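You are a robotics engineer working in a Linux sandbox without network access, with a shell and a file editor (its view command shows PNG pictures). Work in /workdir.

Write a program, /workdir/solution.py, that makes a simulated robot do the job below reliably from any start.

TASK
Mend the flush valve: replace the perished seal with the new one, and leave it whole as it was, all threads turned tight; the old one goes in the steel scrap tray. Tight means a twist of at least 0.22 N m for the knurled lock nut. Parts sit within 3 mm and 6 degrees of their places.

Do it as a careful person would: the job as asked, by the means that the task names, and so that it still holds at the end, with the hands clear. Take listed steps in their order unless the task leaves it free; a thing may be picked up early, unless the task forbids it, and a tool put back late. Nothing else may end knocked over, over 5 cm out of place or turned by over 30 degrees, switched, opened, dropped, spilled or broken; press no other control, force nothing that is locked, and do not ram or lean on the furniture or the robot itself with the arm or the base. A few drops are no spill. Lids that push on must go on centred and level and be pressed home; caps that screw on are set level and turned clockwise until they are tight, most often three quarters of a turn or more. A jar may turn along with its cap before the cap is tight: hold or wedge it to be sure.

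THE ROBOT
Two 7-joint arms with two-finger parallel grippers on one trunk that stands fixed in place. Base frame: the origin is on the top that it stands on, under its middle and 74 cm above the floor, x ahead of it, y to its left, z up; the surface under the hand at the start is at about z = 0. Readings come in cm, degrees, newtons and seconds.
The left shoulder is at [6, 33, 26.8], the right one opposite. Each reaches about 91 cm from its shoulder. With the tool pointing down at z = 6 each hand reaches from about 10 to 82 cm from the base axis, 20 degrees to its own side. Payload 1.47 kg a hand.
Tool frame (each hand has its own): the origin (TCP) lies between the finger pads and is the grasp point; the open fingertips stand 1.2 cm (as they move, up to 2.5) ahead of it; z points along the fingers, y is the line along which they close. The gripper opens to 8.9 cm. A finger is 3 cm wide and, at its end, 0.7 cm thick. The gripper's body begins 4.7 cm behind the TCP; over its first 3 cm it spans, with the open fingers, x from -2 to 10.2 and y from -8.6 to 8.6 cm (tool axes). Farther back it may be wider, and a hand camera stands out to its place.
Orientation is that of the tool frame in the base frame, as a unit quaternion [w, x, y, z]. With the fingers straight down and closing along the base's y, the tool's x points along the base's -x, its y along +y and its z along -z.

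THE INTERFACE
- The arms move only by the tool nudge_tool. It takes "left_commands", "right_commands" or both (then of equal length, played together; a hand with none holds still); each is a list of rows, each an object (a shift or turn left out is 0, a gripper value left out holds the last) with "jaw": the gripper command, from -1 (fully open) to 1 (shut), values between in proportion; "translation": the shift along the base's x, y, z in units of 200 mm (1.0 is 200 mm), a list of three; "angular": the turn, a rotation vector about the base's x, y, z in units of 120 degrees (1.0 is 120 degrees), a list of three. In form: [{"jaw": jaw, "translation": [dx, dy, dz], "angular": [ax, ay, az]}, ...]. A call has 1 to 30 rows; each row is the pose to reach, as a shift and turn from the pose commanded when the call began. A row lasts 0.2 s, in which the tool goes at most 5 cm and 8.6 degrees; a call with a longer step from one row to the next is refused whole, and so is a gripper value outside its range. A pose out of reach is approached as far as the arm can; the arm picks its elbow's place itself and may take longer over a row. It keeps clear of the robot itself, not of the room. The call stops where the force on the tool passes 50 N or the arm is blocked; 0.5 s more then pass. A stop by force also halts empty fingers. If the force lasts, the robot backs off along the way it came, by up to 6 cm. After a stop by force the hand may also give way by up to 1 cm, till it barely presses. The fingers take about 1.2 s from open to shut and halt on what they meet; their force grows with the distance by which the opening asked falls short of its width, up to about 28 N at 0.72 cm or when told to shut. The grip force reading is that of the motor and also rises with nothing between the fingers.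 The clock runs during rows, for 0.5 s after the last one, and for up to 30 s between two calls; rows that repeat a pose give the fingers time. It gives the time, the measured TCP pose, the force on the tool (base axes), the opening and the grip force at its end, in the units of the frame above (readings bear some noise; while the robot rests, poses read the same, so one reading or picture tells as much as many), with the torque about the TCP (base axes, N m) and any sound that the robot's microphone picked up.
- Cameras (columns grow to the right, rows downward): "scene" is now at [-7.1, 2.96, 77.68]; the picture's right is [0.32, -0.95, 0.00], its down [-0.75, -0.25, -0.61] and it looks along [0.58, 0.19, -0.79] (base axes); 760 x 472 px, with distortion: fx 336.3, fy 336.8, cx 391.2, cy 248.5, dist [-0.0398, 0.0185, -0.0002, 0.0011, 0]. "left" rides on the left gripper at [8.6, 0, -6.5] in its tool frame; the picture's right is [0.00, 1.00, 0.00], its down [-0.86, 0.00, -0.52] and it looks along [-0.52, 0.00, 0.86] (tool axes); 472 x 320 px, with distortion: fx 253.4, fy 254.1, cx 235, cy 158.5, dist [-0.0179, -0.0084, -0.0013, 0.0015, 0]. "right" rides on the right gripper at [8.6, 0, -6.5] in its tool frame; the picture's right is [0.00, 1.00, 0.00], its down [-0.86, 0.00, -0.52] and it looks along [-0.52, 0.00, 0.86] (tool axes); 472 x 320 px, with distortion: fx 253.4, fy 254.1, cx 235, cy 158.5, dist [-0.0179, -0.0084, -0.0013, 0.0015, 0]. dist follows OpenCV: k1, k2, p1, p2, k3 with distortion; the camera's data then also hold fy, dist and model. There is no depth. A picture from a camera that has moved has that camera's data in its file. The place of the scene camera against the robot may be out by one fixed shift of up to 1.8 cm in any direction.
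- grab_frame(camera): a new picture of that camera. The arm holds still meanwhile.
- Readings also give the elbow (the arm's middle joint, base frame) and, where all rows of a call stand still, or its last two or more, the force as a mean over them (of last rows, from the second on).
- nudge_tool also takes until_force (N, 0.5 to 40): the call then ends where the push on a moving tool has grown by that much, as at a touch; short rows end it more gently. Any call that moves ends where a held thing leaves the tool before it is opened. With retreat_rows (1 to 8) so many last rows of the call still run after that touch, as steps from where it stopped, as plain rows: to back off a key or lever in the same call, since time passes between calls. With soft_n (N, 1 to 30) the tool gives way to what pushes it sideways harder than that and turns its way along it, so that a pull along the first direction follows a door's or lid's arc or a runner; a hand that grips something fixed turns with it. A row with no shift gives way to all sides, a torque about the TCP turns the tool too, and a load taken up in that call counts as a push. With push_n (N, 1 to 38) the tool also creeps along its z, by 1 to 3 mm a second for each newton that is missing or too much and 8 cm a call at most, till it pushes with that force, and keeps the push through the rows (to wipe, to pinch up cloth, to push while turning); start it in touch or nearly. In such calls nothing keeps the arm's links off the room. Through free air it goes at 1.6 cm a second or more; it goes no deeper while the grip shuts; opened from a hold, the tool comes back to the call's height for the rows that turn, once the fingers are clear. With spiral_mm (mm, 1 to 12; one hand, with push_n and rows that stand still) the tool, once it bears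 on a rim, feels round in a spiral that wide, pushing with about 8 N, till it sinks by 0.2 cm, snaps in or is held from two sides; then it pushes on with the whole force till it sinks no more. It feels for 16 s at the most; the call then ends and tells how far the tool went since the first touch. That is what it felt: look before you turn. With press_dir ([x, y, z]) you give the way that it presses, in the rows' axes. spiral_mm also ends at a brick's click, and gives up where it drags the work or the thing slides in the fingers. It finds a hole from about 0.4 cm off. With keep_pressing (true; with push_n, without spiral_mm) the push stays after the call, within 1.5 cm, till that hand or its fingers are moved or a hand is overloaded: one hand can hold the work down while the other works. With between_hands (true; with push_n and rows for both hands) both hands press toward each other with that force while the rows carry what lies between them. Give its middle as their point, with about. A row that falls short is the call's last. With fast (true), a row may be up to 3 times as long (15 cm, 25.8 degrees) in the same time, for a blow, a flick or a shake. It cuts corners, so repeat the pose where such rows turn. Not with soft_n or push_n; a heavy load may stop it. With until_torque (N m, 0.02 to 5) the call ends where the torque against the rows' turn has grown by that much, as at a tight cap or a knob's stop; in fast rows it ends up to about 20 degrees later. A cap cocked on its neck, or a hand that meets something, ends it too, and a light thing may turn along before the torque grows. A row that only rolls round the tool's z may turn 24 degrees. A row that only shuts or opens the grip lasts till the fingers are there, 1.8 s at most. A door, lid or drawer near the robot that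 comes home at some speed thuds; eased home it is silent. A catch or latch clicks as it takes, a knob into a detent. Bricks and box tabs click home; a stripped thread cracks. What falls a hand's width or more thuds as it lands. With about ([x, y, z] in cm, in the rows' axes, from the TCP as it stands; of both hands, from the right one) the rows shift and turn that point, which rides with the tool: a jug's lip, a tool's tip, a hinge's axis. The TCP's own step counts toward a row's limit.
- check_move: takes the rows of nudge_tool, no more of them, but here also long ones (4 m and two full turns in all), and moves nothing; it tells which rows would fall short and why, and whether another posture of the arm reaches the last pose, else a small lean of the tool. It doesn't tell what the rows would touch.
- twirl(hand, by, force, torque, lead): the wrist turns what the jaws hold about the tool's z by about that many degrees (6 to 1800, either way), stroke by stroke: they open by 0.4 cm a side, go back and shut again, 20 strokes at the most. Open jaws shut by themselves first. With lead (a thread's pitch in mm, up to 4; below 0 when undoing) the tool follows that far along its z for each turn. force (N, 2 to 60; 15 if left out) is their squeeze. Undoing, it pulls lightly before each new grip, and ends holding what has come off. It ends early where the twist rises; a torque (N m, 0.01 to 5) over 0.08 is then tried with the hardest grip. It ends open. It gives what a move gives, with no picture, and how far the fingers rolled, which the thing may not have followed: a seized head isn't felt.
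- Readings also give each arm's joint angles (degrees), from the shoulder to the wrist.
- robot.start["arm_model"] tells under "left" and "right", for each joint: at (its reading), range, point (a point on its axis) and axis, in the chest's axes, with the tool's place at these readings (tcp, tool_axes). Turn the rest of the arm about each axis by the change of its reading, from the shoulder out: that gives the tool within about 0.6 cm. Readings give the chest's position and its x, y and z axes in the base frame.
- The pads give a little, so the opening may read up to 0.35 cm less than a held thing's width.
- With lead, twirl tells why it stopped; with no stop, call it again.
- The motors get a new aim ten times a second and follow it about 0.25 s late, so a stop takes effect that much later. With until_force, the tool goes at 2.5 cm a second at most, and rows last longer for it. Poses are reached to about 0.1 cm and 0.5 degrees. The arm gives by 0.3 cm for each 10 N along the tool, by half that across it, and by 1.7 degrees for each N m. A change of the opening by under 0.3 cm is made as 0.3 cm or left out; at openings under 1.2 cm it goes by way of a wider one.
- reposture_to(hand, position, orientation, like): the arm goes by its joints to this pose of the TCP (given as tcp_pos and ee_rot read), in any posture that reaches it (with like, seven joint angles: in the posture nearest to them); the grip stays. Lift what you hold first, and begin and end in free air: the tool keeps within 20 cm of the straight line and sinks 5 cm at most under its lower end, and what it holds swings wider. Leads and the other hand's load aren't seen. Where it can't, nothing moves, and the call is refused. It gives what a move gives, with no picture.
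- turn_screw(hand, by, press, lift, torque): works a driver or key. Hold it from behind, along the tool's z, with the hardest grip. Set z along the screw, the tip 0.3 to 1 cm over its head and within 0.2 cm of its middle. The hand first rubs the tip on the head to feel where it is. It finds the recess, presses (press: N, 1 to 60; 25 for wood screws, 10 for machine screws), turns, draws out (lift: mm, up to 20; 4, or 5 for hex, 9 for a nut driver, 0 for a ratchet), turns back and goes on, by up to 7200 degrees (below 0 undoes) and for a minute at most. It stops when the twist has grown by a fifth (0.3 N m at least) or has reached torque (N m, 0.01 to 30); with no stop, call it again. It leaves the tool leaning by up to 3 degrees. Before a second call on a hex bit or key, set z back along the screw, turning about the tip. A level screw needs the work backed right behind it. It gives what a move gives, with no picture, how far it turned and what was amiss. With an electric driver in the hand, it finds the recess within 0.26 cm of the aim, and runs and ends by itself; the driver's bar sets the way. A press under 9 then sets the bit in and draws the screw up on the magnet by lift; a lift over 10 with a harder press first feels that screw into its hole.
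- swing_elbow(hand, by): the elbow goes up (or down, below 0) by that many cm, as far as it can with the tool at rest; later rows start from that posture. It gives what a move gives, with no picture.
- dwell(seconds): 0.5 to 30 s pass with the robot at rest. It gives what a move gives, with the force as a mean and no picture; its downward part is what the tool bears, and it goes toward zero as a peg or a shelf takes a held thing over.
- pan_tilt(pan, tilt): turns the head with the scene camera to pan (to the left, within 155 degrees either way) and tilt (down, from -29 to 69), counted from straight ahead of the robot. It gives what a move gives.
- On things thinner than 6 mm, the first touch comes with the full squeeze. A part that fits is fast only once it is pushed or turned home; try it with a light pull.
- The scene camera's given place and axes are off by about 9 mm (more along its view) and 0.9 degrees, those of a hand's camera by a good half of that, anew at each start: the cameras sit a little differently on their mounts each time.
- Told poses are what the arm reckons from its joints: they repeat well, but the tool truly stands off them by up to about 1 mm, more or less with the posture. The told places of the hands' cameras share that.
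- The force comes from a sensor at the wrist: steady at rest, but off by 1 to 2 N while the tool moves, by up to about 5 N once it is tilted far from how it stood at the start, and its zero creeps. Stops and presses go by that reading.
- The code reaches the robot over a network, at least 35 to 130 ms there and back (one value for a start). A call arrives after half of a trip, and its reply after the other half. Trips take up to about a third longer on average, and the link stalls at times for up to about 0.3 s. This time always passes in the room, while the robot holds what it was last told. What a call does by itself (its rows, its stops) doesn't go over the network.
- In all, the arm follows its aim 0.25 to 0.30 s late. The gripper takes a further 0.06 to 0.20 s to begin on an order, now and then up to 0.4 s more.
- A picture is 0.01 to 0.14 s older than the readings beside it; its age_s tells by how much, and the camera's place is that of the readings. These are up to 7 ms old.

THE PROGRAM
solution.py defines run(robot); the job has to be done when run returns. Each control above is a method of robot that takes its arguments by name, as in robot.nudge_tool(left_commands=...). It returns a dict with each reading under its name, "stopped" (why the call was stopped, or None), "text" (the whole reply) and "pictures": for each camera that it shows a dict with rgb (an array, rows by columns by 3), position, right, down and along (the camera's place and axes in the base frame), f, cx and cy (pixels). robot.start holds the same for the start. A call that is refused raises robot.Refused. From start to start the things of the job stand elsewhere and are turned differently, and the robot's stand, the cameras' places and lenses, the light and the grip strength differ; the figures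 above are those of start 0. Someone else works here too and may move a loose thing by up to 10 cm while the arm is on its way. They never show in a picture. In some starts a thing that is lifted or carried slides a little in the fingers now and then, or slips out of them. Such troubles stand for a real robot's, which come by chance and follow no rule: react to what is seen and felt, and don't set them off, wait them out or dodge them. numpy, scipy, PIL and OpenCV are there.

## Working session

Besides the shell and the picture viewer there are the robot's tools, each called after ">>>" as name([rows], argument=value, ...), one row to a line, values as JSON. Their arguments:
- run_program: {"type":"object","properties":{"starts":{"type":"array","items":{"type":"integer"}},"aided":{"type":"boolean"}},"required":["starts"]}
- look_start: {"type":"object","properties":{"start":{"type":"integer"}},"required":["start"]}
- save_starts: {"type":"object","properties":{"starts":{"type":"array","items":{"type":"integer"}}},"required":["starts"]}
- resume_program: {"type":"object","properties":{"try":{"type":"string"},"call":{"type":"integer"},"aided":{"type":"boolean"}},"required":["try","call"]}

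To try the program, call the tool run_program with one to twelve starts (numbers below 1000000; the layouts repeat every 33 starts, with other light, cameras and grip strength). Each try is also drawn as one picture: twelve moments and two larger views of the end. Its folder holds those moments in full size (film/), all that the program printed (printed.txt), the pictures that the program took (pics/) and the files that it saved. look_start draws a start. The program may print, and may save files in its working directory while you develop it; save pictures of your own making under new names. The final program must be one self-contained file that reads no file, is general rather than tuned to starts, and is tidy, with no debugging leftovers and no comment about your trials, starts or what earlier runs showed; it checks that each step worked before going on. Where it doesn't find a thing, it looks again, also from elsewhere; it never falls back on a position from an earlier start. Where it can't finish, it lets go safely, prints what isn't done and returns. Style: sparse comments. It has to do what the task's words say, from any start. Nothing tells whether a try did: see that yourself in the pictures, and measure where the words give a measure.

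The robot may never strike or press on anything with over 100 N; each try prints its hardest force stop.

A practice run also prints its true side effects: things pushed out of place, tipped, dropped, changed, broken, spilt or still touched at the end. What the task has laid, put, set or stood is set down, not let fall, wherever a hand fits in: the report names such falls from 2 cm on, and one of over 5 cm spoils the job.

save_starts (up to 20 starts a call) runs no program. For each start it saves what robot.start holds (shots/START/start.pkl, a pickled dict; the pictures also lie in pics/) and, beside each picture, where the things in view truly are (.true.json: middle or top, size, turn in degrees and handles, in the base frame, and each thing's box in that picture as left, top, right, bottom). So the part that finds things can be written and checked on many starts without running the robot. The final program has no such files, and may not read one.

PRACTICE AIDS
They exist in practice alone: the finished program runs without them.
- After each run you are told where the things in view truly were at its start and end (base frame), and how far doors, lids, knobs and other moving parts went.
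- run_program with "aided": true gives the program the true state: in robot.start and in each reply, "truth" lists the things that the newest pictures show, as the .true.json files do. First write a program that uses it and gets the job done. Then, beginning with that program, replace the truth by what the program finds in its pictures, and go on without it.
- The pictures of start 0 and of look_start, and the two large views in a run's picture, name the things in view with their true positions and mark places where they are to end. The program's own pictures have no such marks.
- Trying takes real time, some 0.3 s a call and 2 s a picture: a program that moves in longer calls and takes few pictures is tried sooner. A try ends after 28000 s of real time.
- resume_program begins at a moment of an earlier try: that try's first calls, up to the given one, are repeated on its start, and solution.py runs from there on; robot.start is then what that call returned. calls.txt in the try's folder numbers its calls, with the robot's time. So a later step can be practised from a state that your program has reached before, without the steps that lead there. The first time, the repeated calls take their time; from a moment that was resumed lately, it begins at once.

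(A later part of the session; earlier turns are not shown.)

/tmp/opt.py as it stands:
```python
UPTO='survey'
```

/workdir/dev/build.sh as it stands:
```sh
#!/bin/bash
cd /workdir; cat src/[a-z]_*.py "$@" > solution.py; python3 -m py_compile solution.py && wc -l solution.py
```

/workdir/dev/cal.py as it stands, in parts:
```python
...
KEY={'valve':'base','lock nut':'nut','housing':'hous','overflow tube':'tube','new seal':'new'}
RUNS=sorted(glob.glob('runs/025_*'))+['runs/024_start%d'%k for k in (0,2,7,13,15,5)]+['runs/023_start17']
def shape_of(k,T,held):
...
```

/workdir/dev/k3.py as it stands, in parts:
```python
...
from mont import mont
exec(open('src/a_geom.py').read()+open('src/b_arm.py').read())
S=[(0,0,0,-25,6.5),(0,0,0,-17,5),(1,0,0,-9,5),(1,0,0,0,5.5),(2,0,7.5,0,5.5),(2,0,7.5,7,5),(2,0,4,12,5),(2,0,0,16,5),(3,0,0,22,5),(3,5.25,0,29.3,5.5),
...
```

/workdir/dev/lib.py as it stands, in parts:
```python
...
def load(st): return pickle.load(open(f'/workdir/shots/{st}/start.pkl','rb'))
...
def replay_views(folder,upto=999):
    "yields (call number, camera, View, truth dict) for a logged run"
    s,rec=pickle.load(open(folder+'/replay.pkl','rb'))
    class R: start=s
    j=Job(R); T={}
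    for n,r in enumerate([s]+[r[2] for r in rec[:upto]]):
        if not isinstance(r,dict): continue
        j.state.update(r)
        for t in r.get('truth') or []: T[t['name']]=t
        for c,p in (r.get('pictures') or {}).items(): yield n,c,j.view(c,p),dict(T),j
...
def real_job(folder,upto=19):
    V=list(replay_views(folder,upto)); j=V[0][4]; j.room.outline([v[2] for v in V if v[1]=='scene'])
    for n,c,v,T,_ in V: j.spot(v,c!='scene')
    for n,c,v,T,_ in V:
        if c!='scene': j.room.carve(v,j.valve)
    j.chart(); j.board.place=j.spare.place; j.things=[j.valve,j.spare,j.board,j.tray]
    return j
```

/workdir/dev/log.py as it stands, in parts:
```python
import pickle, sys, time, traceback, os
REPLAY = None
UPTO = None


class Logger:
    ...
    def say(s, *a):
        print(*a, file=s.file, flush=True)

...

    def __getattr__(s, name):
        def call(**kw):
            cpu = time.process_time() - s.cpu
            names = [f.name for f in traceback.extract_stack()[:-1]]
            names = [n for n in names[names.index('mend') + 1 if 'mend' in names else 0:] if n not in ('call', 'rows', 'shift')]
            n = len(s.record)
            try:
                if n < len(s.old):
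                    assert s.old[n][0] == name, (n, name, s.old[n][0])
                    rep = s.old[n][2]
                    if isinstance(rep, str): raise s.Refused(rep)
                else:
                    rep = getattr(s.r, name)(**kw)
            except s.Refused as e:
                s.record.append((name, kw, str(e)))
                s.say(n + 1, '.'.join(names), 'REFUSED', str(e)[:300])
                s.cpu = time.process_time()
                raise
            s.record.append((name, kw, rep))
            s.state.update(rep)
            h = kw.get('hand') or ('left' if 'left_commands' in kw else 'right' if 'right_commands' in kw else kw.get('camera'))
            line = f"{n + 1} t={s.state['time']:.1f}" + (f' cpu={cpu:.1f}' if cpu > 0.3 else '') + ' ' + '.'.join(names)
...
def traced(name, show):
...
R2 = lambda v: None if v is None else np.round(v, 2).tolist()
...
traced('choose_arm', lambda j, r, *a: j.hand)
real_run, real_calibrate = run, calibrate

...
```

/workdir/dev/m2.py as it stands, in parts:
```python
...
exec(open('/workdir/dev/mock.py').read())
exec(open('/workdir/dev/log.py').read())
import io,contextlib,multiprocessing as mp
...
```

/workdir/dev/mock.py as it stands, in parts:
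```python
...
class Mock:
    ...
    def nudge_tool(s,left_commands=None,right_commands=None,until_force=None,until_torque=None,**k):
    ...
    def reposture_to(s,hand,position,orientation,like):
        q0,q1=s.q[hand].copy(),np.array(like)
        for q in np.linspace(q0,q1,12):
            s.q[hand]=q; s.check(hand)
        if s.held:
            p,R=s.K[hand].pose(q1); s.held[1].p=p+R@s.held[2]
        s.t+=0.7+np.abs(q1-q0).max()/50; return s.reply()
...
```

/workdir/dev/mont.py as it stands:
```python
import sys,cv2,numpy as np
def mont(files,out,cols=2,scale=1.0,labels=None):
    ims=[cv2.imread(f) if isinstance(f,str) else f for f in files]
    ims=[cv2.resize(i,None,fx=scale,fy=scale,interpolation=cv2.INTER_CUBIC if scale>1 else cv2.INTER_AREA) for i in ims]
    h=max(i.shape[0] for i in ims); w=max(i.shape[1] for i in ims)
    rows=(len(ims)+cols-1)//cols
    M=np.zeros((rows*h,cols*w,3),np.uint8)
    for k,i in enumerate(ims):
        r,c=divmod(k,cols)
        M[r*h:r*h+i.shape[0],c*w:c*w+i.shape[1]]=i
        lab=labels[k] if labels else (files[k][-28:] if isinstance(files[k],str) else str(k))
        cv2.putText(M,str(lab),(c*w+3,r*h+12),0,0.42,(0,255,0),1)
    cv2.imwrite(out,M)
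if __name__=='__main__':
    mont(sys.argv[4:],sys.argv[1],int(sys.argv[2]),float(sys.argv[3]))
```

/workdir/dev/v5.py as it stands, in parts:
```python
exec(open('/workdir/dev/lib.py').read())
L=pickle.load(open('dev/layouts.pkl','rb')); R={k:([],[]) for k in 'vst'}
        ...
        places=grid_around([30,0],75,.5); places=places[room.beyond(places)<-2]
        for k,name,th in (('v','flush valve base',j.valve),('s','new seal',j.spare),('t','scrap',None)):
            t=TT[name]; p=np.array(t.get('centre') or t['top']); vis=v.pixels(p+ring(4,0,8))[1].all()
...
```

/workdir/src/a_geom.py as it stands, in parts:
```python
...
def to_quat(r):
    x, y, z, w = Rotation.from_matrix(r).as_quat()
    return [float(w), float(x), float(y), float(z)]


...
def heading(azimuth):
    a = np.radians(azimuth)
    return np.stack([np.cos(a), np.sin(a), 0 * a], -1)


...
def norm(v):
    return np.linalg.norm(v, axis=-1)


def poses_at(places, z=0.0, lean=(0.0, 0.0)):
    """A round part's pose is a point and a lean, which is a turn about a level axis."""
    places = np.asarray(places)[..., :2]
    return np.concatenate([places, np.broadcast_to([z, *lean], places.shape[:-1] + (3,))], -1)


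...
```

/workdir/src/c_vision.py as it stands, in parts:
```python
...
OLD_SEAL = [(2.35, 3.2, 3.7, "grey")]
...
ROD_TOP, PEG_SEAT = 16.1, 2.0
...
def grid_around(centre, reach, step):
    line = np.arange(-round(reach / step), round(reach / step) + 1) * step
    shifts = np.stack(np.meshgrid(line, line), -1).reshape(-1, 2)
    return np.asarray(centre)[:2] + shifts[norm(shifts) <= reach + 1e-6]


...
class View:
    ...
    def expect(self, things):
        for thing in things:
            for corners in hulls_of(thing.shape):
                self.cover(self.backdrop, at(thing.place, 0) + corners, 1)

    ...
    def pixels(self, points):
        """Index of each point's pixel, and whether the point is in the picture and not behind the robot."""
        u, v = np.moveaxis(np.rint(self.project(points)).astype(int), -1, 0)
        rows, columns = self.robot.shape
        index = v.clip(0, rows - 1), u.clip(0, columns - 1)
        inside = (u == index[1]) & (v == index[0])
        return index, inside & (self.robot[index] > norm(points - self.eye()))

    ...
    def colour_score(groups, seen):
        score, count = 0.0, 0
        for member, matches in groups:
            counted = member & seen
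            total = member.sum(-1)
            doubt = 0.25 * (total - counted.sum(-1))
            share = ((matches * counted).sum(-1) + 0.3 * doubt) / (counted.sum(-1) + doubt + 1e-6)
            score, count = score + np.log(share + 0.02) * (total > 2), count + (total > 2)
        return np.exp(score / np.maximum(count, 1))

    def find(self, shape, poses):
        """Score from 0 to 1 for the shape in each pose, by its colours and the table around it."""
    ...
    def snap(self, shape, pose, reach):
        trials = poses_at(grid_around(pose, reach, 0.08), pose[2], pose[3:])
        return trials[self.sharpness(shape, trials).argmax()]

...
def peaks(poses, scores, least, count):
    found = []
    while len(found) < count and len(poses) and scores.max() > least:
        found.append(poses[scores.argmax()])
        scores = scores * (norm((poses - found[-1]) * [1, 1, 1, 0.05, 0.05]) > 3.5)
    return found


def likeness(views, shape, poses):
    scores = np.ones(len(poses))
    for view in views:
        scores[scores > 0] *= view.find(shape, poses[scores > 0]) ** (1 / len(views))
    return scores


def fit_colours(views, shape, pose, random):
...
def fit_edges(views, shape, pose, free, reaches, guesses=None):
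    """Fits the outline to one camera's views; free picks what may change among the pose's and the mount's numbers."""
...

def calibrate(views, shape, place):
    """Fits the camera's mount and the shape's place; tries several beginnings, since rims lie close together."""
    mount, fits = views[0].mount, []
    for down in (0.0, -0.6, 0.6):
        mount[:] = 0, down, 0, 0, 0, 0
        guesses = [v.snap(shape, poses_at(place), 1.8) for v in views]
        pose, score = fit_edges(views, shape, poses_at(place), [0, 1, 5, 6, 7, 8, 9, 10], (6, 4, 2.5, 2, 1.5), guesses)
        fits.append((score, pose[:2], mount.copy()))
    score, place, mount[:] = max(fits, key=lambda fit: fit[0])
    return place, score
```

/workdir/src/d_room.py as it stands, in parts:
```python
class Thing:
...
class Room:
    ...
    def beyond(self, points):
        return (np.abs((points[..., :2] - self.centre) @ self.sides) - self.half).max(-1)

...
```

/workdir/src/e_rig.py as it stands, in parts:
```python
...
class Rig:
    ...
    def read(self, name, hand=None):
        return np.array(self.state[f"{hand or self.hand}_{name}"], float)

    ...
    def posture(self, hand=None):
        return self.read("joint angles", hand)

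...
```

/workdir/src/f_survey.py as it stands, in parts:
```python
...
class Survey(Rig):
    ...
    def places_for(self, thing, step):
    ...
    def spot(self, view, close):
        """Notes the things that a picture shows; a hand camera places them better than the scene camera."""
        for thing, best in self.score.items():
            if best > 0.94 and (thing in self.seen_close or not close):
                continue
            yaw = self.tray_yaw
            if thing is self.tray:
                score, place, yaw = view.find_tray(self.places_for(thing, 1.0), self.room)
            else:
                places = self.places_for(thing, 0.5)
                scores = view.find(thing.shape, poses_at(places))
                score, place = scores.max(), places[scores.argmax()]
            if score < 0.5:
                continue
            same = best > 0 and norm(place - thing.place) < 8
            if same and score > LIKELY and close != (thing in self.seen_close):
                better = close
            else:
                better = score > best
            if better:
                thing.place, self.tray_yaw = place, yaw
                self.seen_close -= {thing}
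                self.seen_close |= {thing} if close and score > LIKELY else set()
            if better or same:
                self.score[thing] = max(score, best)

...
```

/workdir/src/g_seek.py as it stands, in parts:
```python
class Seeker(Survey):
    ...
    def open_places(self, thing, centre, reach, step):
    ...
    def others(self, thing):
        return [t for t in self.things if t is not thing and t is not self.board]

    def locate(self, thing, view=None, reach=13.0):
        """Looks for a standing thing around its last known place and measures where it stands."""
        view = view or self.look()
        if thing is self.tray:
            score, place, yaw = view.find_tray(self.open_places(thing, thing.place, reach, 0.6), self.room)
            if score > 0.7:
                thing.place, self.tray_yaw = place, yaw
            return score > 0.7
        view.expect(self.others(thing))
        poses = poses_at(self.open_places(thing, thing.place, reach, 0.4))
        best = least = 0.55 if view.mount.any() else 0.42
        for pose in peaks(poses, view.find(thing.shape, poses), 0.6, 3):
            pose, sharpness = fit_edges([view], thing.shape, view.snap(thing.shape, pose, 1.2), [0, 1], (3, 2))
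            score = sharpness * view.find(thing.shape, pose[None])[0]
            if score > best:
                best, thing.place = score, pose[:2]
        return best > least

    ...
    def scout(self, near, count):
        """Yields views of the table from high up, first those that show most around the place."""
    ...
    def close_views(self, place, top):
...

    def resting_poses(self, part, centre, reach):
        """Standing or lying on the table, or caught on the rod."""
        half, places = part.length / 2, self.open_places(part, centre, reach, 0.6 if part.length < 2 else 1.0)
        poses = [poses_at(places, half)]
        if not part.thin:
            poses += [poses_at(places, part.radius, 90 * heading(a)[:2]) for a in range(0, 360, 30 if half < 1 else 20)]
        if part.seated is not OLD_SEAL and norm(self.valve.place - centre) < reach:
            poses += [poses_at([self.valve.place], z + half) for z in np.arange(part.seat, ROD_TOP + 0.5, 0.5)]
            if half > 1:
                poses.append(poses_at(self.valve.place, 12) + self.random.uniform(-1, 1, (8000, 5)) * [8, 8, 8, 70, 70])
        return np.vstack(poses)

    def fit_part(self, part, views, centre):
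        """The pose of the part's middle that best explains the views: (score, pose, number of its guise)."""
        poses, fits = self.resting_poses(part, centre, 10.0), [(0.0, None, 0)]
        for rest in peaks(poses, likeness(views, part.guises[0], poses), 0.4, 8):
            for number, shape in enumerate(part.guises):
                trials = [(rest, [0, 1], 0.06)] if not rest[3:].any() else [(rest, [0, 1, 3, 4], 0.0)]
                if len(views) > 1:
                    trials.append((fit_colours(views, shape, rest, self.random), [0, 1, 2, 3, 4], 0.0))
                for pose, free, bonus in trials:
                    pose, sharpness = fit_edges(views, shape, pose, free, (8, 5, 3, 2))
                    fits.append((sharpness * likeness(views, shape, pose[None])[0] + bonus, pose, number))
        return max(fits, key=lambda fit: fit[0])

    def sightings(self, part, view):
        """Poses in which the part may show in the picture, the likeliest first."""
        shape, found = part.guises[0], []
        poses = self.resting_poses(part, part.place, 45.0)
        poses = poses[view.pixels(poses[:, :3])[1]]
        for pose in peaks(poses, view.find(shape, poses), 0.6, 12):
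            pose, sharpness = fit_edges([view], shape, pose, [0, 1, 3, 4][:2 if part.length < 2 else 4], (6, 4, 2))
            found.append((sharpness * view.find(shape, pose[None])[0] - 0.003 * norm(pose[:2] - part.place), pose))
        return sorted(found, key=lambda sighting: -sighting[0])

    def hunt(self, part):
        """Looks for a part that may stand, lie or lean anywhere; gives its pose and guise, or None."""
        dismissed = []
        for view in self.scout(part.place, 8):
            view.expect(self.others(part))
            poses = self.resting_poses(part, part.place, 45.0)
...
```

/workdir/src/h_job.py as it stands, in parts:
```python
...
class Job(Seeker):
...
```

View /tmp/false.png

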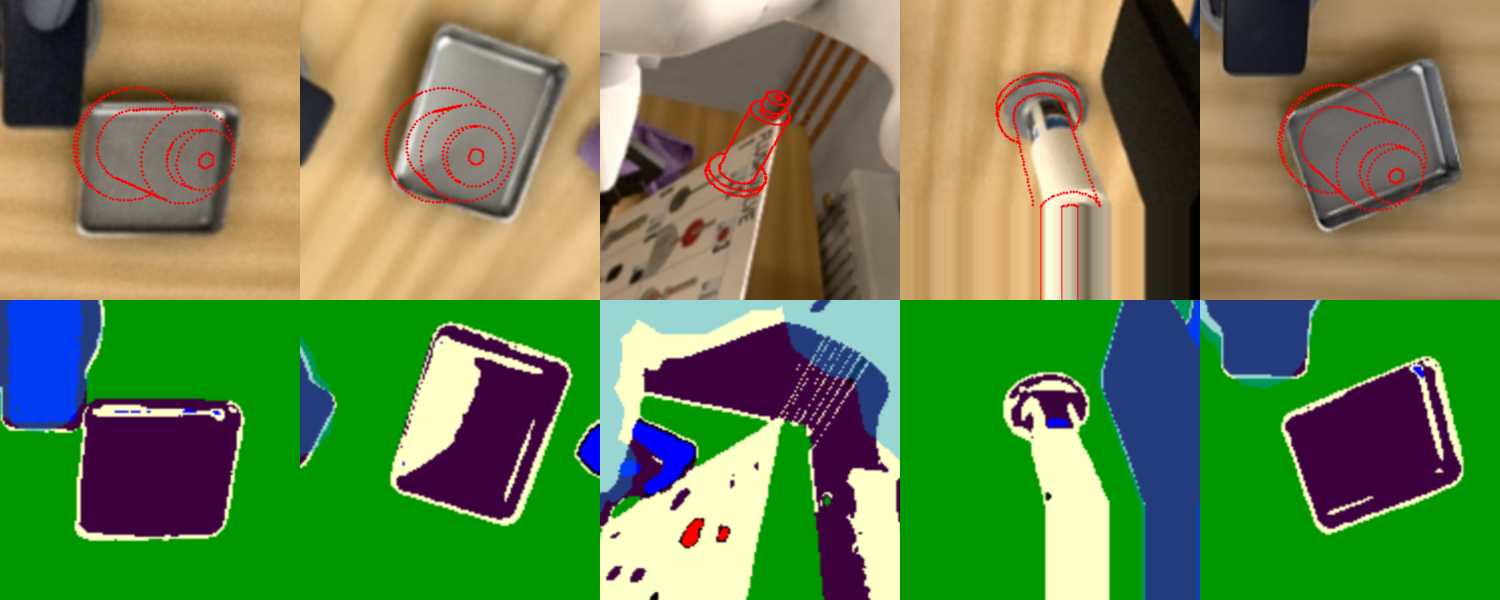

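```bash
cd /workdir && cat > dev/v6.py <<'EOF'
exec(open('/workdir/dev/lib.py').read())
from multiprocessing import Pool
def one(f):
    room=real_job(f).room; TT={}; out=[]
    for r in pickle.load(open(f+'/replay.pkl','rb'))[1][:40]:
        if isinstance(r[2],dict):
            for t in r[2].get('truth') or []: TT.setdefault(t['name'],t)
    for n,c,v,T,j in replay_views(f,19):
        places=grid_around([30,0],75,.5); places=places[room.beyond(places)<-2]; P=poses_at(places)
        for k,name,th in (('v','flush valve base',j.valve),('s','new seal',j.spare)):
            p=np.array(TT[name]['centre'][:2])
            for pose in peaks(P,v.find(th.shape,P),.6,3):
                col=v.find(th.shape,pose[None])[0]
                fit,sh=fit_edges([v],th.shape,v.snap(th.shape,pose,1.2),[0,1],(3,2)); d=norm(fit[:2]-p)
                out.append((k,c=='scene',d<3.5,round(col,2),round(sh,2),round(d,1),f[5:],n))
    return out
O=sum(Pool(2).map(one,sorted(glob.glob('runs/025_*')+glob.glob('runs/024_*'))),[])
pickle.dump(O,open('/tmp/v6.pkl','wb'))
for k in 'vs':
  for sc in (True,False):
    t=[o for o in O if o[:3]==(k,sc,True) and o[3]>.85]; fl=[o for o in O if o[:2]==(k,sc) and o[5]>9]
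    print(k,'scene' if sc else 'hand',len(t),'true sharp',np.percentile([o[4] for o in t],[0,5,10,25,50]),'false',[o[3:] for o in sorted(fl,key=lambda o:-o[3]*min(1,o[4]/.7))[:5]])
EOF
OMP_NUM_THREADS=1 python3 dev/v6.py | sed 's/np.float64//g'; grep hous /tmp/ev3.txt
```

```text
v scene 32 true sharp [0.88 0.88 0.89 0.89 0.9 ] false [((0.84), 0.68, (68.9), '025_start9', 0), ((0.78), 0.67, (18.1), '025_start10', 6), ((0.76), 0.68, (70.8), '025_start9', 5), ((0.78), 0.64, (68.4), '025_start9', 5), ((0.74), 0.67, (71.7), '025_start9', 0)]
v hand 68 true sharp [0.72 0.81 0.83 0.86 0.89] false [((0.83), 0.54, (29.9), '025_start4', 18), ((0.82), 0.54, (25.6), '025_start4', 18), ((0.72), 0.61, (40.1), '025_start4', 12), ((0.75), 0.57, (18.2), '025_start10', 0), ((0.9), 0.46, (26.3), '025_start4', 10)]
s scene 33 true sharp [1. 1. 1. 1. 1.] false [((0.78), 0.6, (46.9), '025_start12', 6), ((0.66), 0.72, (35.8), '025_start12', 0), ((0.64), 0.75, (32.5), '025_start4', 6), ((0.62), 0.7, (28.3), '025_start6', 0), ((0.7), 0.6, (39.7), '025_start4', 6)]
s hand 55 true sharp [0.99 1.   1.   1.   1.  ] false [((0.81), 0.85, (25.1), '024_start2', 13), ((0.72), 0.79, (31.7), '025_start11', 10), ((0.78), 0.63, (37.4), '025_start4', 14), ((0.7), 0.78, (45.1), '025_start16', 18), ((0.69), 0.74, (35.9), '025_start10', 10)]
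start0 hous tilt 0  [vis 1.0 0.49@3 0.37@5 0.37@4] [vis 1.0 0.50@4 0.32@43 0.28@4] 3.5s 3.3s FIT 0.44 (array([-3.73,  0.82, -3.7 ]), 107, 0)
start10 hous tilt 90  [vis 1.0 0.67@1 0.47@5 0.44@7] [vis 1.0 0.66@0 0.44@5 0.40@6] 7.3s 5.5s FIT 0.66 (array([-0.17,  0.02,  0.  ]), 80, 0)
start2 hous tilt 64  [vis 1.0 0.51@1 0.42@6 0.39@34] [vis 1.0 0.32@29 0.32@25 0.31@3] 3.4s 5.3s FIT 0.47 (array([-0.31, -0.09,  0.11]), 80, 0)
start3 hous tilt 90  [vis 0.0 0.39@21 0.34@35 0.29@28] [vis 1.0 0.50@0 0.38@5 0.29@21] 7.2s 0.6s FIT 0.0 None
```

```bash
cd /workdir && python3 - <<'EOF'
p='src/c_vision.py'; s=open(p).read()
s=s.replace('''def calibrate(views''','''def matches(view, shape, poses, count):
    """(colour score, sharpness, pose) for the likeliest of the poses, each drawn onto the edges near it."""
    found = []
    for pose in peaks(poses, view.find(shape, poses), 0.6, count):
        free = [0, 1, 3, 4] if pose[3:].any() else [0, 1]
        pose, sharpness = fit_edges([view], shape, view.snap(shape, pose, 1.2), free, (3, 2))
        found.append((view.find(shape, pose[None])[0], sharpness, pose))
    return found


def calibrate(views''')
open(p,'w').write(s)
p='src/f_survey.py'; s=open(p).read()
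s=s.replace('''                places = self.places_for(thing, 0.5)
                scores = view.find(thing.shape, poses_at(places))
                score, place = scores.max(), places[scores.argmax()]
''','''                found = matches(view, thing.shape, poses_at(self.places_for(thing, 0.5)), 3)
                found = [(colour * min(sharpness + 0.15, 1), pose[:2]) for colour, sharpness, pose in found]
                score, place = best_of(found + [(0.0, None)])
''')
open(p,'w').write(s)
p='src/a_geom.py'; s=open(p).read()
s=s.replace('''def poses_at(''','''def best_of(scored):
    return max(scored, key=lambda entry: entry[0])


def poses_at(''')
open(p,'w').write(s)
p='src/c_vision.py'; s=open(p).read()
s=s.replace("max(fits, key=lambda fit: fit[0])","best_of(fits)")
s=s.replace("for member, matches in groups:","for member, hits in groups:").replace("((matches * counted)","((hits * counted)")
open(p,'w').write(s)
p='src/g_seek.py'; s=open(p).read()
s=s.replace('''        for pose in peaks(poses, view.find(thing.shape, poses), 0.6, 3):
            pose, sharpness = fit_edges([view], thing.shape, view.snap(thing.shape, pose, 1.2), [0, 1], (3, 2))
            score = sharpness * view.find(thing.shape, pose[None])[0]
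            if score > best:
                best, thing.place = score, pose[:2]
''','''        for colour, sharpness, pose in matches(view, thing.shape, poses, 3):
            if colour * sharpness > best:
                best, thing.place = colour * sharpness, pose[:2]
''')
a=s.index('    def resting_poses')
s=s[:a]+'''    def resting_poses(self, part, centre, reach):
        """Sets of poses: standing on the table, lying on it, sitting on the rod, hanging on it."""
        half, places = part.length / 2, self.open_places(part, centre, reach, 0.6 if part.length < 2 else 1.0)
        kinds = [poses_at(places, half)]
        if not part.thin:
            azimuths = range(0, 180, 30) if half < 1 else range(0, 360, 20)
            kinds.append(np.vstack([poses_at(places, part.radius, 90 * heading(a)[:2]) for a in azimuths]))
        if part.seated is not OLD_SEAL and norm(self.valve.place - centre) < reach:
            heights = np.arange(part.seat, ROD_TOP + 0.5, 0.5) + half
            kinds.append(np.array([poses_at(self.valve.place, z) for z in heights]))
            if half > 1:
                kinds.append(poses_at(self.valve.place, 13) + self.random.uniform(-1, 1, (12000, 5)) * [6, 6, 6, 70, 70])
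        return kinds

    def sightings(self, part, view):
        """Poses in which the part may show in the picture, the likeliest first."""
        found = []
        for poses in self.resting_poses(part, part.place, 45.0):
            found += [(colour * sharpness - 0.003 * norm(pose[:2] - part.place), pose) for colour, sharpness, pose
                      in matches(view, part.guises[0], poses[view.pixels(poses[:, :3])[1]], 6)]
        return sorted(found, key=lambda sighting: -sighting[0])

    def fit_part(self, part, views, centre):
        """The pose of the part's middle that best explains the views: (score, pose, number of its guise)."""
        fits = [(0.0, None, 0)]
        for poses in self.resting_poses(part, centre, 10.0):
            for rest in peaks(poses, likeness(views, part.guises[0], poses), 0.4, 4):
                level = not rest[3:].any()
                for number, shape in enumerate(part.guises[:1] if level else part.guises):
                    trials = [(views[0].snap(shape, rest, 1.2), [0, 1] if level else [0, 1, 3, 4], 0.05 * level)]
                    if len(views) > 1:
                        trials.append((fit_colours(views, shape, rest, self.random), [0, 1, 2, 3, 4], 0.0))
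                    for pose, free, bonus in trials:
                        pose, sharpness = fit_edges(views, shape, pose, free, (8, 5, 3, 2))
                        fits.append((sharpness * likeness(views, shape, pose[None])[0] + bonus, pose, number))
        return best_of(fits)

    def hunt(self, part):
        """Looks for a part that may stand, lie or lean anywhere; gives its pose and guise, or None."""
        dismissed = []
        for view in self.scout(part.place, 8):
            view.expect(self.others(part))
            guesses = [pose for score, pose in self.sightings(part, view)
                       if score > 0.4 and sum(norm(pose[:2] - place) < 4 for place in dismissed) < 2]
            for guess in guesses[:1]:
                size = np.hypot(part.radius, part.length / 2)
                self.things.append(Thing(part.name, [(size, 0.0, max(guess[2] + size, part.length), None)], guess[:2]))
                views = self.close_views(guess, self.things[-1].top)
                self.things.pop()
                for close in views:
                    close.expect(self.others(part))
                score, pose, guise = self.fit_part(part, views, guess[:2]) if views else (0, None, 0)
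                if score > (0.72 if part.length < 2 else 0.58):
                    return pose, guise
                dismissed.append(guess[:2])
        return None
'''
open(p,'w').write(s)
EOF
(OMP_NUM_THREADS=1 python3 dev/m2.py 0 4 11 > /tmp/m2.txt 2>&1 &) ; OMP_NUM_THREADS=1 python3 dev/ev3.py; cat /tmp/m2.txt
```

```text
start0 nut tilt 156  [vis 1.0 0.88@0 0.64@5 0.47@4] [vis 1.0 0.92@0 0.28@26 0.18@28] 1.5s 3.4s FIT 0.95 (array([-0.04,  0.11, -0.6 ]), 0, 0)
start0 hous tilt 0  [vis 1.0 0.65@0 0.40@5 0.26@20] [vis 1.0 0.51@3 0.41@3 0.30@12] 7.8s 15.2s FIT 0.62 (array([-0.  ,  0.16,  0.  ]), 0, 0)
start0 tube tilt 0  [vis 1.0 0.93@0] [vis 1.0 0.94@0] 1.2s 14.8s FIT 1.0 (array([-0.08,  0.09,  0.  ]), 0, 0)
start0 old tilt 0  [vis 1.0 0.94@0 0.58@31 0.42@33] [vis 0.7 0.87@0 0.35@17 0.24@26] 0.3s 0.3s FIT 1.0 (array([ 0.02,  0.06, -0.05]), 0, 0)
start0 new tilt 180  [vis 1.0 0.97@0] [vis 1.0 0.97@0] 0.1s 0.2s FIT 1.05 (array([ 0.11,  0.13, -0.05]), 0, 0)
start10 nut tilt 90  [vis 1.0 0.95@0 0.32@27 0.26@26] [vis 1.0 0.93@0 0.50@9 0.49@8] 1.1s 1.1s FIT 0.98 (array([-0.1 ,  0.08,  0.15]), 89, 0)
start10 hous tilt 90  [vis 1.0 0.68@1 0.47@4 0.45@10] [vis 1.0 0.66@0 0.44@7 0.33@12] 4.0s 3.4s FIT 0.74 (array([-0.18,  0.18,  0.  ]), 88, 0)
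start10 tube tilt 93  [vis 1.0 0.85@0 0.49@5] [vis 1.0 0.92@0 0.58@4] 0.6s 8.1s FIT 0.97 (array([-0.19,  0.08,  0.27]), 93, 0)
start10 old tilt 180  [vis 0.8 0.92@0 0.30@22 0.13@44] [vis 1.0 0.97@0 0.47@10 0.36@18] 0.3s 0.2s FIT 1.03 (array([-0.11,  0.14, -0.05]), 0, 0)
start10 new tilt 19  [vis 1.0 0.93@1] [vis 1.0 0.93@0 0.37@30 0.30@30] 0.1s 0.2s FIT 1.03 (array([-0.16,  0.29, -0.75]), 0, 0)
start2 nut tilt 180  [vis 1.0 0.96@0 0.37@24 0.32@27] [vis 1.0 0.96@0 0.59@5 0.57@6] 1.2s 2.2s FIT 1.03 (array([-0.07,  0.02, -0.  ]), 0, 0)
start2 hous tilt 64  [vis 1.0 0.59@1 0.38@13 0.31@8] [vis 1.0 0.43@9 0.41@2 0.38@1] 4.5s 8.1s FIT 0.72 (array([ 0.03, -0.02,  0.06]), 65, 0)
start3 nut tilt 180  [vis 1.0 0.98@0 0.45@11 0.40@9] [vis 1.0 0.98@0 0.57@10 0.55@9] 0.9s 2.0s FIT 1.06 (array([-0.08, -0.05, -0.  ]), 0, 0)
start3 hous tilt 90  [vis 0.0 0.35@23 0.34@23 0.29@30] [vis 1.0 0.52@0 0.40@28 0.36@20] 5.8s 0.4s FIT 0.0 None
start3 tube tilt 93  [vis 1.0 0.87@0 0.30@33 0.22@34] [vis 1.0 0.87@0 0.51@4 0.24@21] 1.1s 6.9s FIT 0.92 (array([-0.13, -0.06,  0.2 ]), 94, 0)
start3 old tilt 180  [vis 1.0 0.98@0 0.39@43 0.38@30] [vis 1.0 0.95@0 0.37@15 0.33@11] 0.3s 0.9s FIT 1.05 (array([-0.12, -0.08, -0.05]), 0, 0)
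start3 new tilt 166  [vis 0.0] [vis 0.0] 0.0s 0.0s FIT 0.0 None
start7 nut tilt 180  [vis 1.0 0.91@0 0.40@33 0.39@42] [vis 1.0 0.87@0 0.46@29 0.36@24] 1.1s 1.7s FIT 1.02 (array([ 0.11, -0.06, -0.  ]), 0, 0)
start7 hous tilt 90  [vis 1.0 0.53@4 0.52@27 0.51@1] [vis 1.0 0.53@0 0.43@30 0.35@30] 4.1s 3.6s FIT 0.82 (array([0.04, 0.06, 0.  ]), 89, 0)
start7 tube tilt 92  [vis 1.0 0.50@2] [vis 1.0 0.38@8 0.35@2 0.32@2] 0.4s 5.5s FIT 0.71 (array([-0.02,  0.15,  0.26]), 89, 2)
start7 old tilt 0  [vis 1.0 0.96@0 0.43@26 0.37@37] 0.2s 0.1s FIT 1.03 (array([-0.1 ,  0.22, -0.05]), 0, 0)
start8 nut tilt 180  [vis 1.0 0.98@0 0.55@7 0.55@11] [vis 1.0 0.98@0 0.62@9 0.61@7] 0.9s 1.9s FIT 1.06 (array([ 0.02,  0.11, -0.  ]), 0, 0)
start8 hous tilt 90  [vis 1.0 0.49@0 0.40@4 0.28@16] [vis 1.0 0.72@0 0.38@4 0.19@26] 2.1s 3.4s FIT 0.97 (array([0.04, 0.11, 0.21]), 91, 0)
start8 tube tilt 0  [vis 1.0 0.92@0 0.22@32 0.21@24] [vis 1.0 0.94@0 0.31@25 0.15@25] 0.8s 5.3s FIT 1.02 (array([0.02, 0.01, 0.  ]), 0, 0)
start8 old tilt 180  [vis 1.0 0.98@0 0.50@9 0.46@28] [vis 1.0 0.97@0 0.44@11 0.44@8] 0.4s 1.0s FIT 1.06 (array([ 0.04,  0.05, -0.05]), 0, 0)
0 OK l calls 254 sim 374.1 real 49 {'table': (0.1, 98), 'edge': (-4.4, 8)}
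4 OK r calls 331 sim 457.6 real 53 {'table': (0.1, 141)}
11 OK l calls 261 sim 389.4 real 23 {'table': (0.1, 99), 'box0': (2.0, 2), 'edge': (-2.3, 1)}
```

```bash
cd /workdir && python3 - <<'EOF'
p='dev/log.py'; s=open(p).read()
s=s.replace("REPLAY = None\n","REPLAY = None\nDROP = None\n")
s=s.replace("""                    rep = getattr(s.r, name)(**kw)
""","""                    rep = s.inject(name, kw, names) or getattr(s.r, name)(**kw)
""")
s=s.replace("""    def __getattr__(s, name):""",'''    def inject(s, name, kw, names):
        "practice only: let go of the load in mid-carry"
        j = s.job
        if not DROP or not j or not j.load or name not in ('nudge_tool', 'reposture_to'): return None
        if not hasattr(j, 'drops'):
            j.drops, j.rng = [], np.random.default_rng(int(abs(sum(s.start['right_joint angles']) + s.start['pictures']['scene']['cx']) * 100) + DROP.get('seed', 0))
        part, h = j.load, j.hand
        chance = DROP.get(part.name.split()[0], 0) * (1.0 if name == 'reposture_to' else 0.3)
        if j.drops.count(part.name) >= DROP.get('each', 1) or len(j.drops) >= DROP.get('most', 3) or j.rng.uniform() > chance: return None
        u = j.rng.uniform(0.1, 0.9)
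        if name == 'reposture_to':
            q = j.posture() + u * (np.array(kw['like']) - j.posture())
            p, r = j.arms[h].pose(q)
            try: s.r.reposture_to(hand=h, position=p.tolist(), orientation=to_quat(r), like=q.tolist())
            except s.Refused: return None
        else:
            rows = kw[h + '_commands']
            if 'until_force' in kw or len(rows) < 2 or norm(np.array(rows[-1]['translation'])) < 0.15: return None
            s.r.nudge_tool(**{h + '_commands': rows[:max(1, int(u * len(rows)))]})
        j.drops.append(part.name)
        s.r.nudge_tool(**{h + '_commands': [{'jaw': 1 - 2 * (part.width + 1.0) / 8.9}] * 4})
        rep = s.r.nudge_tool(**{h + '_commands': [{'jaw': 1.0}]})
        rep['stopped'] = 'the held thing left the tool'
        s.say('    ! INJECTED DROP', part.name)
        print('! drop', part.name, 'at', len(s.record) + 1, names[0], np.round(rep[h + '_tcp_pos']))
        return rep

    def __getattr__(s, name):''')
s=s.replace("""real_run, real_calibrate""","""traced('sightings', lambda j, r, *a: [(round(float(b), 2), np.round(p, 1).tolist()) for b, p in r[:3]])
traced('fit_part', lambda j, r, *a: (round(float(r[0]), 2), R2(r[1]), r[2]))
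traced('slanted_grasps', lambda j, r, *a: [(round(float(o[0])), round(float(o[1].azimuth)), round(float(o[2]))) for o in r[:4]])
traced('touch_down', lambda j, r, p, *a: (R2(r), 'pitch', R2(p.pitch), 'hold', R2(p.hold)))
real_init = Job.__init__


def logged_init(self, robot):
    real_init(self, robot)
    if isinstance(robot, Logger): robot.job = self


Job.__init__ = logged_init
real_run, real_calibrate""")
open(p,'w').write(s)
EOF
echo "DROP = {'lock': 0.5, 'new': 0.6, 'perished': 0.6, 'most': 3}" > /tmp/opt.py; dev/build.sh dev/log.py /tmp/opt.py
```

```text
1995 solution.py
```

>>> run_program(starts=[0,1,4,11], aided=true)

```text
start 0: the program ran to its end; ended at 587 s after 365 calls; force stops 0; side effects: none; picture: runs/027_start0/film.png
truly, at the start (base frame, cm): flush valve base middle [48.2, 24.7, 8.1], turned 177.0 degrees; new seal middle [25.1, 28.5, 2.3], turned 179.0 degrees; overflow tube middle [48.2, 24.7, 8.2], turned 177.0 degrees; valve float middle [48.2, 24.7, 6.0], turned 177.0 degrees; valve housing middle [48.2, 24.7, 7.8], turned 177.0 degrees; knurled lock nut middle [48.2, 24.7, 15.2], turned 177.0 degrees; perished seal middle [48.2, 24.7, 3.5], turned 177.0 degrees; scrap top [78.9, 28.2, 0.4], turned 154.0 degrees; valve leaflet middle [53.8, -13.7, 13.3], turned 172.0 degrees; seal board middle [25.1, 28.5, 1.4], turned 179.0 degrees; small t-shirt middle [13.9, -12.8, 3.2], its own corners (two of the hem, then the upper outer ends) [[13.5, -4.9, 0.1], [14.3, -12.1, 0.1], [4.1, -17.7, 0.1], [21.6, -7.3, 0.1]], the middle of its top edge [11.7, -21.2, 0.5], 21% lying open
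truly, at the end (base frame, cm): flush valve base middle [48.6, 24.7, 8.1], turned -178.0 degrees; new seal middle [48.5, 24.7, 3.5], turned -31.0 degrees; overflow tube middle [48.6, 24.7, 8.2], turned -178.0 degrees; valve float middle [48.6, 24.7, 6.0], turned -178.0 degrees; valve housing middle [48.6, 24.7, 7.8], turned -178.0 degrees; knurled lock nut middle [48.6, 24.7, 15.2], turned -72.0 degrees; perished seal middle [79.0, 28.4, 0.7], turned 59.0 degrees; scrap top [78.9, 28.2, 0.4], turned 154.0 degrees; valve leaflet middle [53.8, -13.7, 13.3], turned 172.0 degrees; potted plant middle [25.0, -58.0, 38.5], turned 180.0 degrees; seal board middle [25.1, 28.5, 1.4], turned 179.0 degrees; steel scrap tray middle [78.9, 28.2, 1.4], turned 154.0 degrees
! drop perished seal at 113 take [49. 25. 15.]
Trying again: the perished seal slipped out of the fingers
! drop new seal at 202 refit [40. 27. 20.]
Trying again: the new seal slipped out of the fingers
Trying again: the new seal can't be gripped
The seal is replaced and the lock nut is tight.
calls 361 sim 586.6 real 1257

start 1: the program ran to its end; ended at 696 s after 478 calls; force stops 0; side effects: none; picture: runs/027_start1/film.png
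truly, at the start (base frame, cm): flush valve base middle [15.8, 16.5, 8.1], turned -160.0 degrees; new seal middle [13.7, -0.2, 2.3], turned -57.0 degrees; valve housing middle [15.8, 16.5, 7.8], turned -160.0 degrees; knurled lock nut middle [15.8, 16.5, 15.2], turned -160.0 degrees; valve leaflet middle [47.2, 22.9, 13.3], turned -75.0 degrees; small t-shirt middle [42.8, -16.1, 3.2], its own corners (two of the hem, then the upper outer ends) [[34.9, -16.5, 0.1], [42.1, -15.7, 0.1], [47.7, -25.9, 0.1], [37.3, -8.4, 0.1]], the middle of its top edge [51.2, -18.3, 0.5], 21% lying open; steel scrap tray middle [12.4, 56.1, 1.4], turned -59.0 degrees; purple towel middle [40.8, 62.3, 1.8], its own corners [[38.6, 69.0, 0.3], [31.6, 54.3, 0.3], [52.6, 52.5, 0.3], [40.6, 67.7, 4.8]], 32% lying open; seal board middle [13.7, -0.2, 1.4], turned -57.0 degrees
truly, at the end (base frame, cm): 
! drop lock nut at 112 set_aside [26.  9. 22.]
Trying again: the lock nut slipped out of the fingers
! drop new seal at 188 take [14.  0. 15.]
Trying again: the new seal slipped out of the fingers
Trying again: the lock nut doesn't go onto the rod
Trying again: the lock nut doesn't go onto the rod
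Trying again: the lock nut doesn't go onto the rod
Trying again: the lock nut doesn't go onto the rod
Trying again: the lock nut doesn't go onto the rod
Trying again: the lock nut doesn't go onto the rod
Trying again: the lock nut doesn't go onto the rod
Stopped: the lock nut doesn't go onto the rod
Not done: screw the lock nut on tight
calls 474 sim 695.9 real 1563

start 4: the program ran to its end; ended at 667 s after 420 calls; force stops 0; side effects: none; picture: runs/027_start4/film.png
truly, at the start (base frame, cm): flush valve base middle [8.0, -17.1, 8.1], turned -130.0 degrees; valve housing middle [8.0, -17.1, 7.8], turned -130.0 degrees; knurled lock nut middle [8.0, -17.1, 15.2], turned -130.0 degrees; perished seal middle [8.0, -17.1, 3.5], turned -130.0 degrees; scrap top [10.9, 10.9, 0.4], turned -90.0 degrees; small t-shirt middle [42.8, -56.1, 3.2], its own corners (two of the hem, then the upper outer ends) [[34.9, -56.5, 0.1], [42.1, -55.7, 0.1], [47.7, -65.9, 0.1], [37.3, -48.4, 0.1]], the middle of its top edge [51.2, -58.3, 0.5], 21% lying open; valve leaflet middle [45.2, -19.1, 13.3], turned -81.0 degrees; purple towel middle [40.8, 22.2, 1.8], its own corners [[38.6, 29.0, 0.3], [31.6, 14.3, 0.3], [52.6, 12.5, 0.3], [40.6, 27.7, 4.8]], 32% lying open; steel scrap tray middle [10.9, 10.9, 1.4], turned -90.0 degrees
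truly, at the end (base frame, cm): flush valve base middle [7.9, -17.2, 8.1], turned -123.0 degrees; overflow tube middle [7.9, -17.2, 8.2], turned -123.0 degrees; valve float middle [7.8, -17.3, 6.0], turned -123.0 degrees; valve housing middle [7.9, -17.1, 7.8], turned -123.0 degrees; knurled lock nut middle [7.9, -17.2, 15.2], turned -49.0 degrees; perished seal middle [10.8, 10.9, 0.7], turned 155.0 degrees; scrap top [10.9, 10.9, 0.4], turned -90.0 degrees; purple towel middle [40.8, 22.2, 1.8], its own corners [[38.6, 29.0, 0.3], [31.6, 14.3, 0.3], [52.6, 12.5, 0.3], [40.6, 27.7, 4.8]], 32% lying open; steel scrap tray middle [10.9, 10.9, 1.4], turned -90.0 degrees; valve leaflet middle [45.2, -19.1, 13.3], turned -81.0 degrees
! drop perished seal at 166 take [  8. -16.   7.]
Trying again: the perished seal slipped out of the fingers
! drop new seal at 251 take [ 14. -53.   6.]
Trying again: the new seal slipped out of the fingers
The seal is replaced and the lock nut is tight.
calls 416 sim 666.6 real 1486

start 11: the program ran to its end; ended at 906 s after 540 calls; force stops 0; side effects: fv worn was dropped, not set down; picture: runs/027_start11/film.png
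truly, at the start (base frame, cm): flush valve base middle [42.8, 11.7, 8.1], turned 127.0 degrees; new seal middle [23.9, 25.0, 2.3], turned 162.0 degrees; overflow tube middle [42.8, 11.7, 8.2], turned 127.0 degrees; valve float middle [42.8, 11.7, 6.0], turned 127.0 degrees; valve housing middle [42.8, 11.7, 7.8], turned 127.0 degrees; knurled lock nut middle [42.8, 11.7, 15.2], turned 127.0 degrees; perished seal middle [42.8, 11.7, 3.5], turned 127.0 degrees; scrap top [85.6, 13.3, 0.4], turned 157.0 degrees; valve leaflet middle [52.6, -14.1, 13.3], turned -177.0 degrees; seal board middle [23.9, 25.0, 1.4], turned 162.0 degrees; small t-shirt middle [13.9, -12.8, 3.2], its own corners (two of the hem, then the upper outer ends) [[13.5, -4.9, 0.1], [14.3, -12.1, 0.1], [4.1, -17.7, 0.1], [21.6, -7.3, 0.1]], the middle of its top edge [11.7, -21.2, 0.5], 21% lying open
truly, at the end (base frame, cm): flush valve base middle [42.8, 12.4, 8.1], turned 128.0 degrees; new seal middle [23.9, 25.0, 2.3], turned 162.0 degrees; overflow tube middle [22.5, 5.9, 4.5], turned 20.0 degrees; valve float middle [22.4, 5.9, 2.3], turned 20.0 degrees; valve housing middle [45.2, 28.5, 6.6], turned 143.0 degrees; knurled lock nut middle [57.1, 17.8, 0.8], turned -71.0 degrees; valve leaflet middle [52.6, -14.1, 13.3], turned -177.0 degrees; candle middle [40.0, -59.0, 29.8], turned 180.0 degrees; potted plant middle [25.0, -58.0, 38.5], turned 180.0 degrees; seal board middle [23.9, 25.0, 1.4], turned 162.0 degrees
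! drop perished seal at 122 discard [81. 12. 14.]
Trying again: the perished seal slipped out of the fingers
Trying again: the perished seal can't be gripped
Trying again: the perished seal can't be gripped
Trying again: the perished seal can't be gripped
Trying again: the perished seal can't be gripped
Trying again: the perished seal can't be gripped
Trying again: the perished seal can't be gripped
Stopped: the perished seal can't be gripped
Not done: lay the perished seal in the scrap tray; put on the new seal; put on the overflow tube; put on the housing; screw the lock nut on tight
calls 538 sim 905.7 real 1582
```

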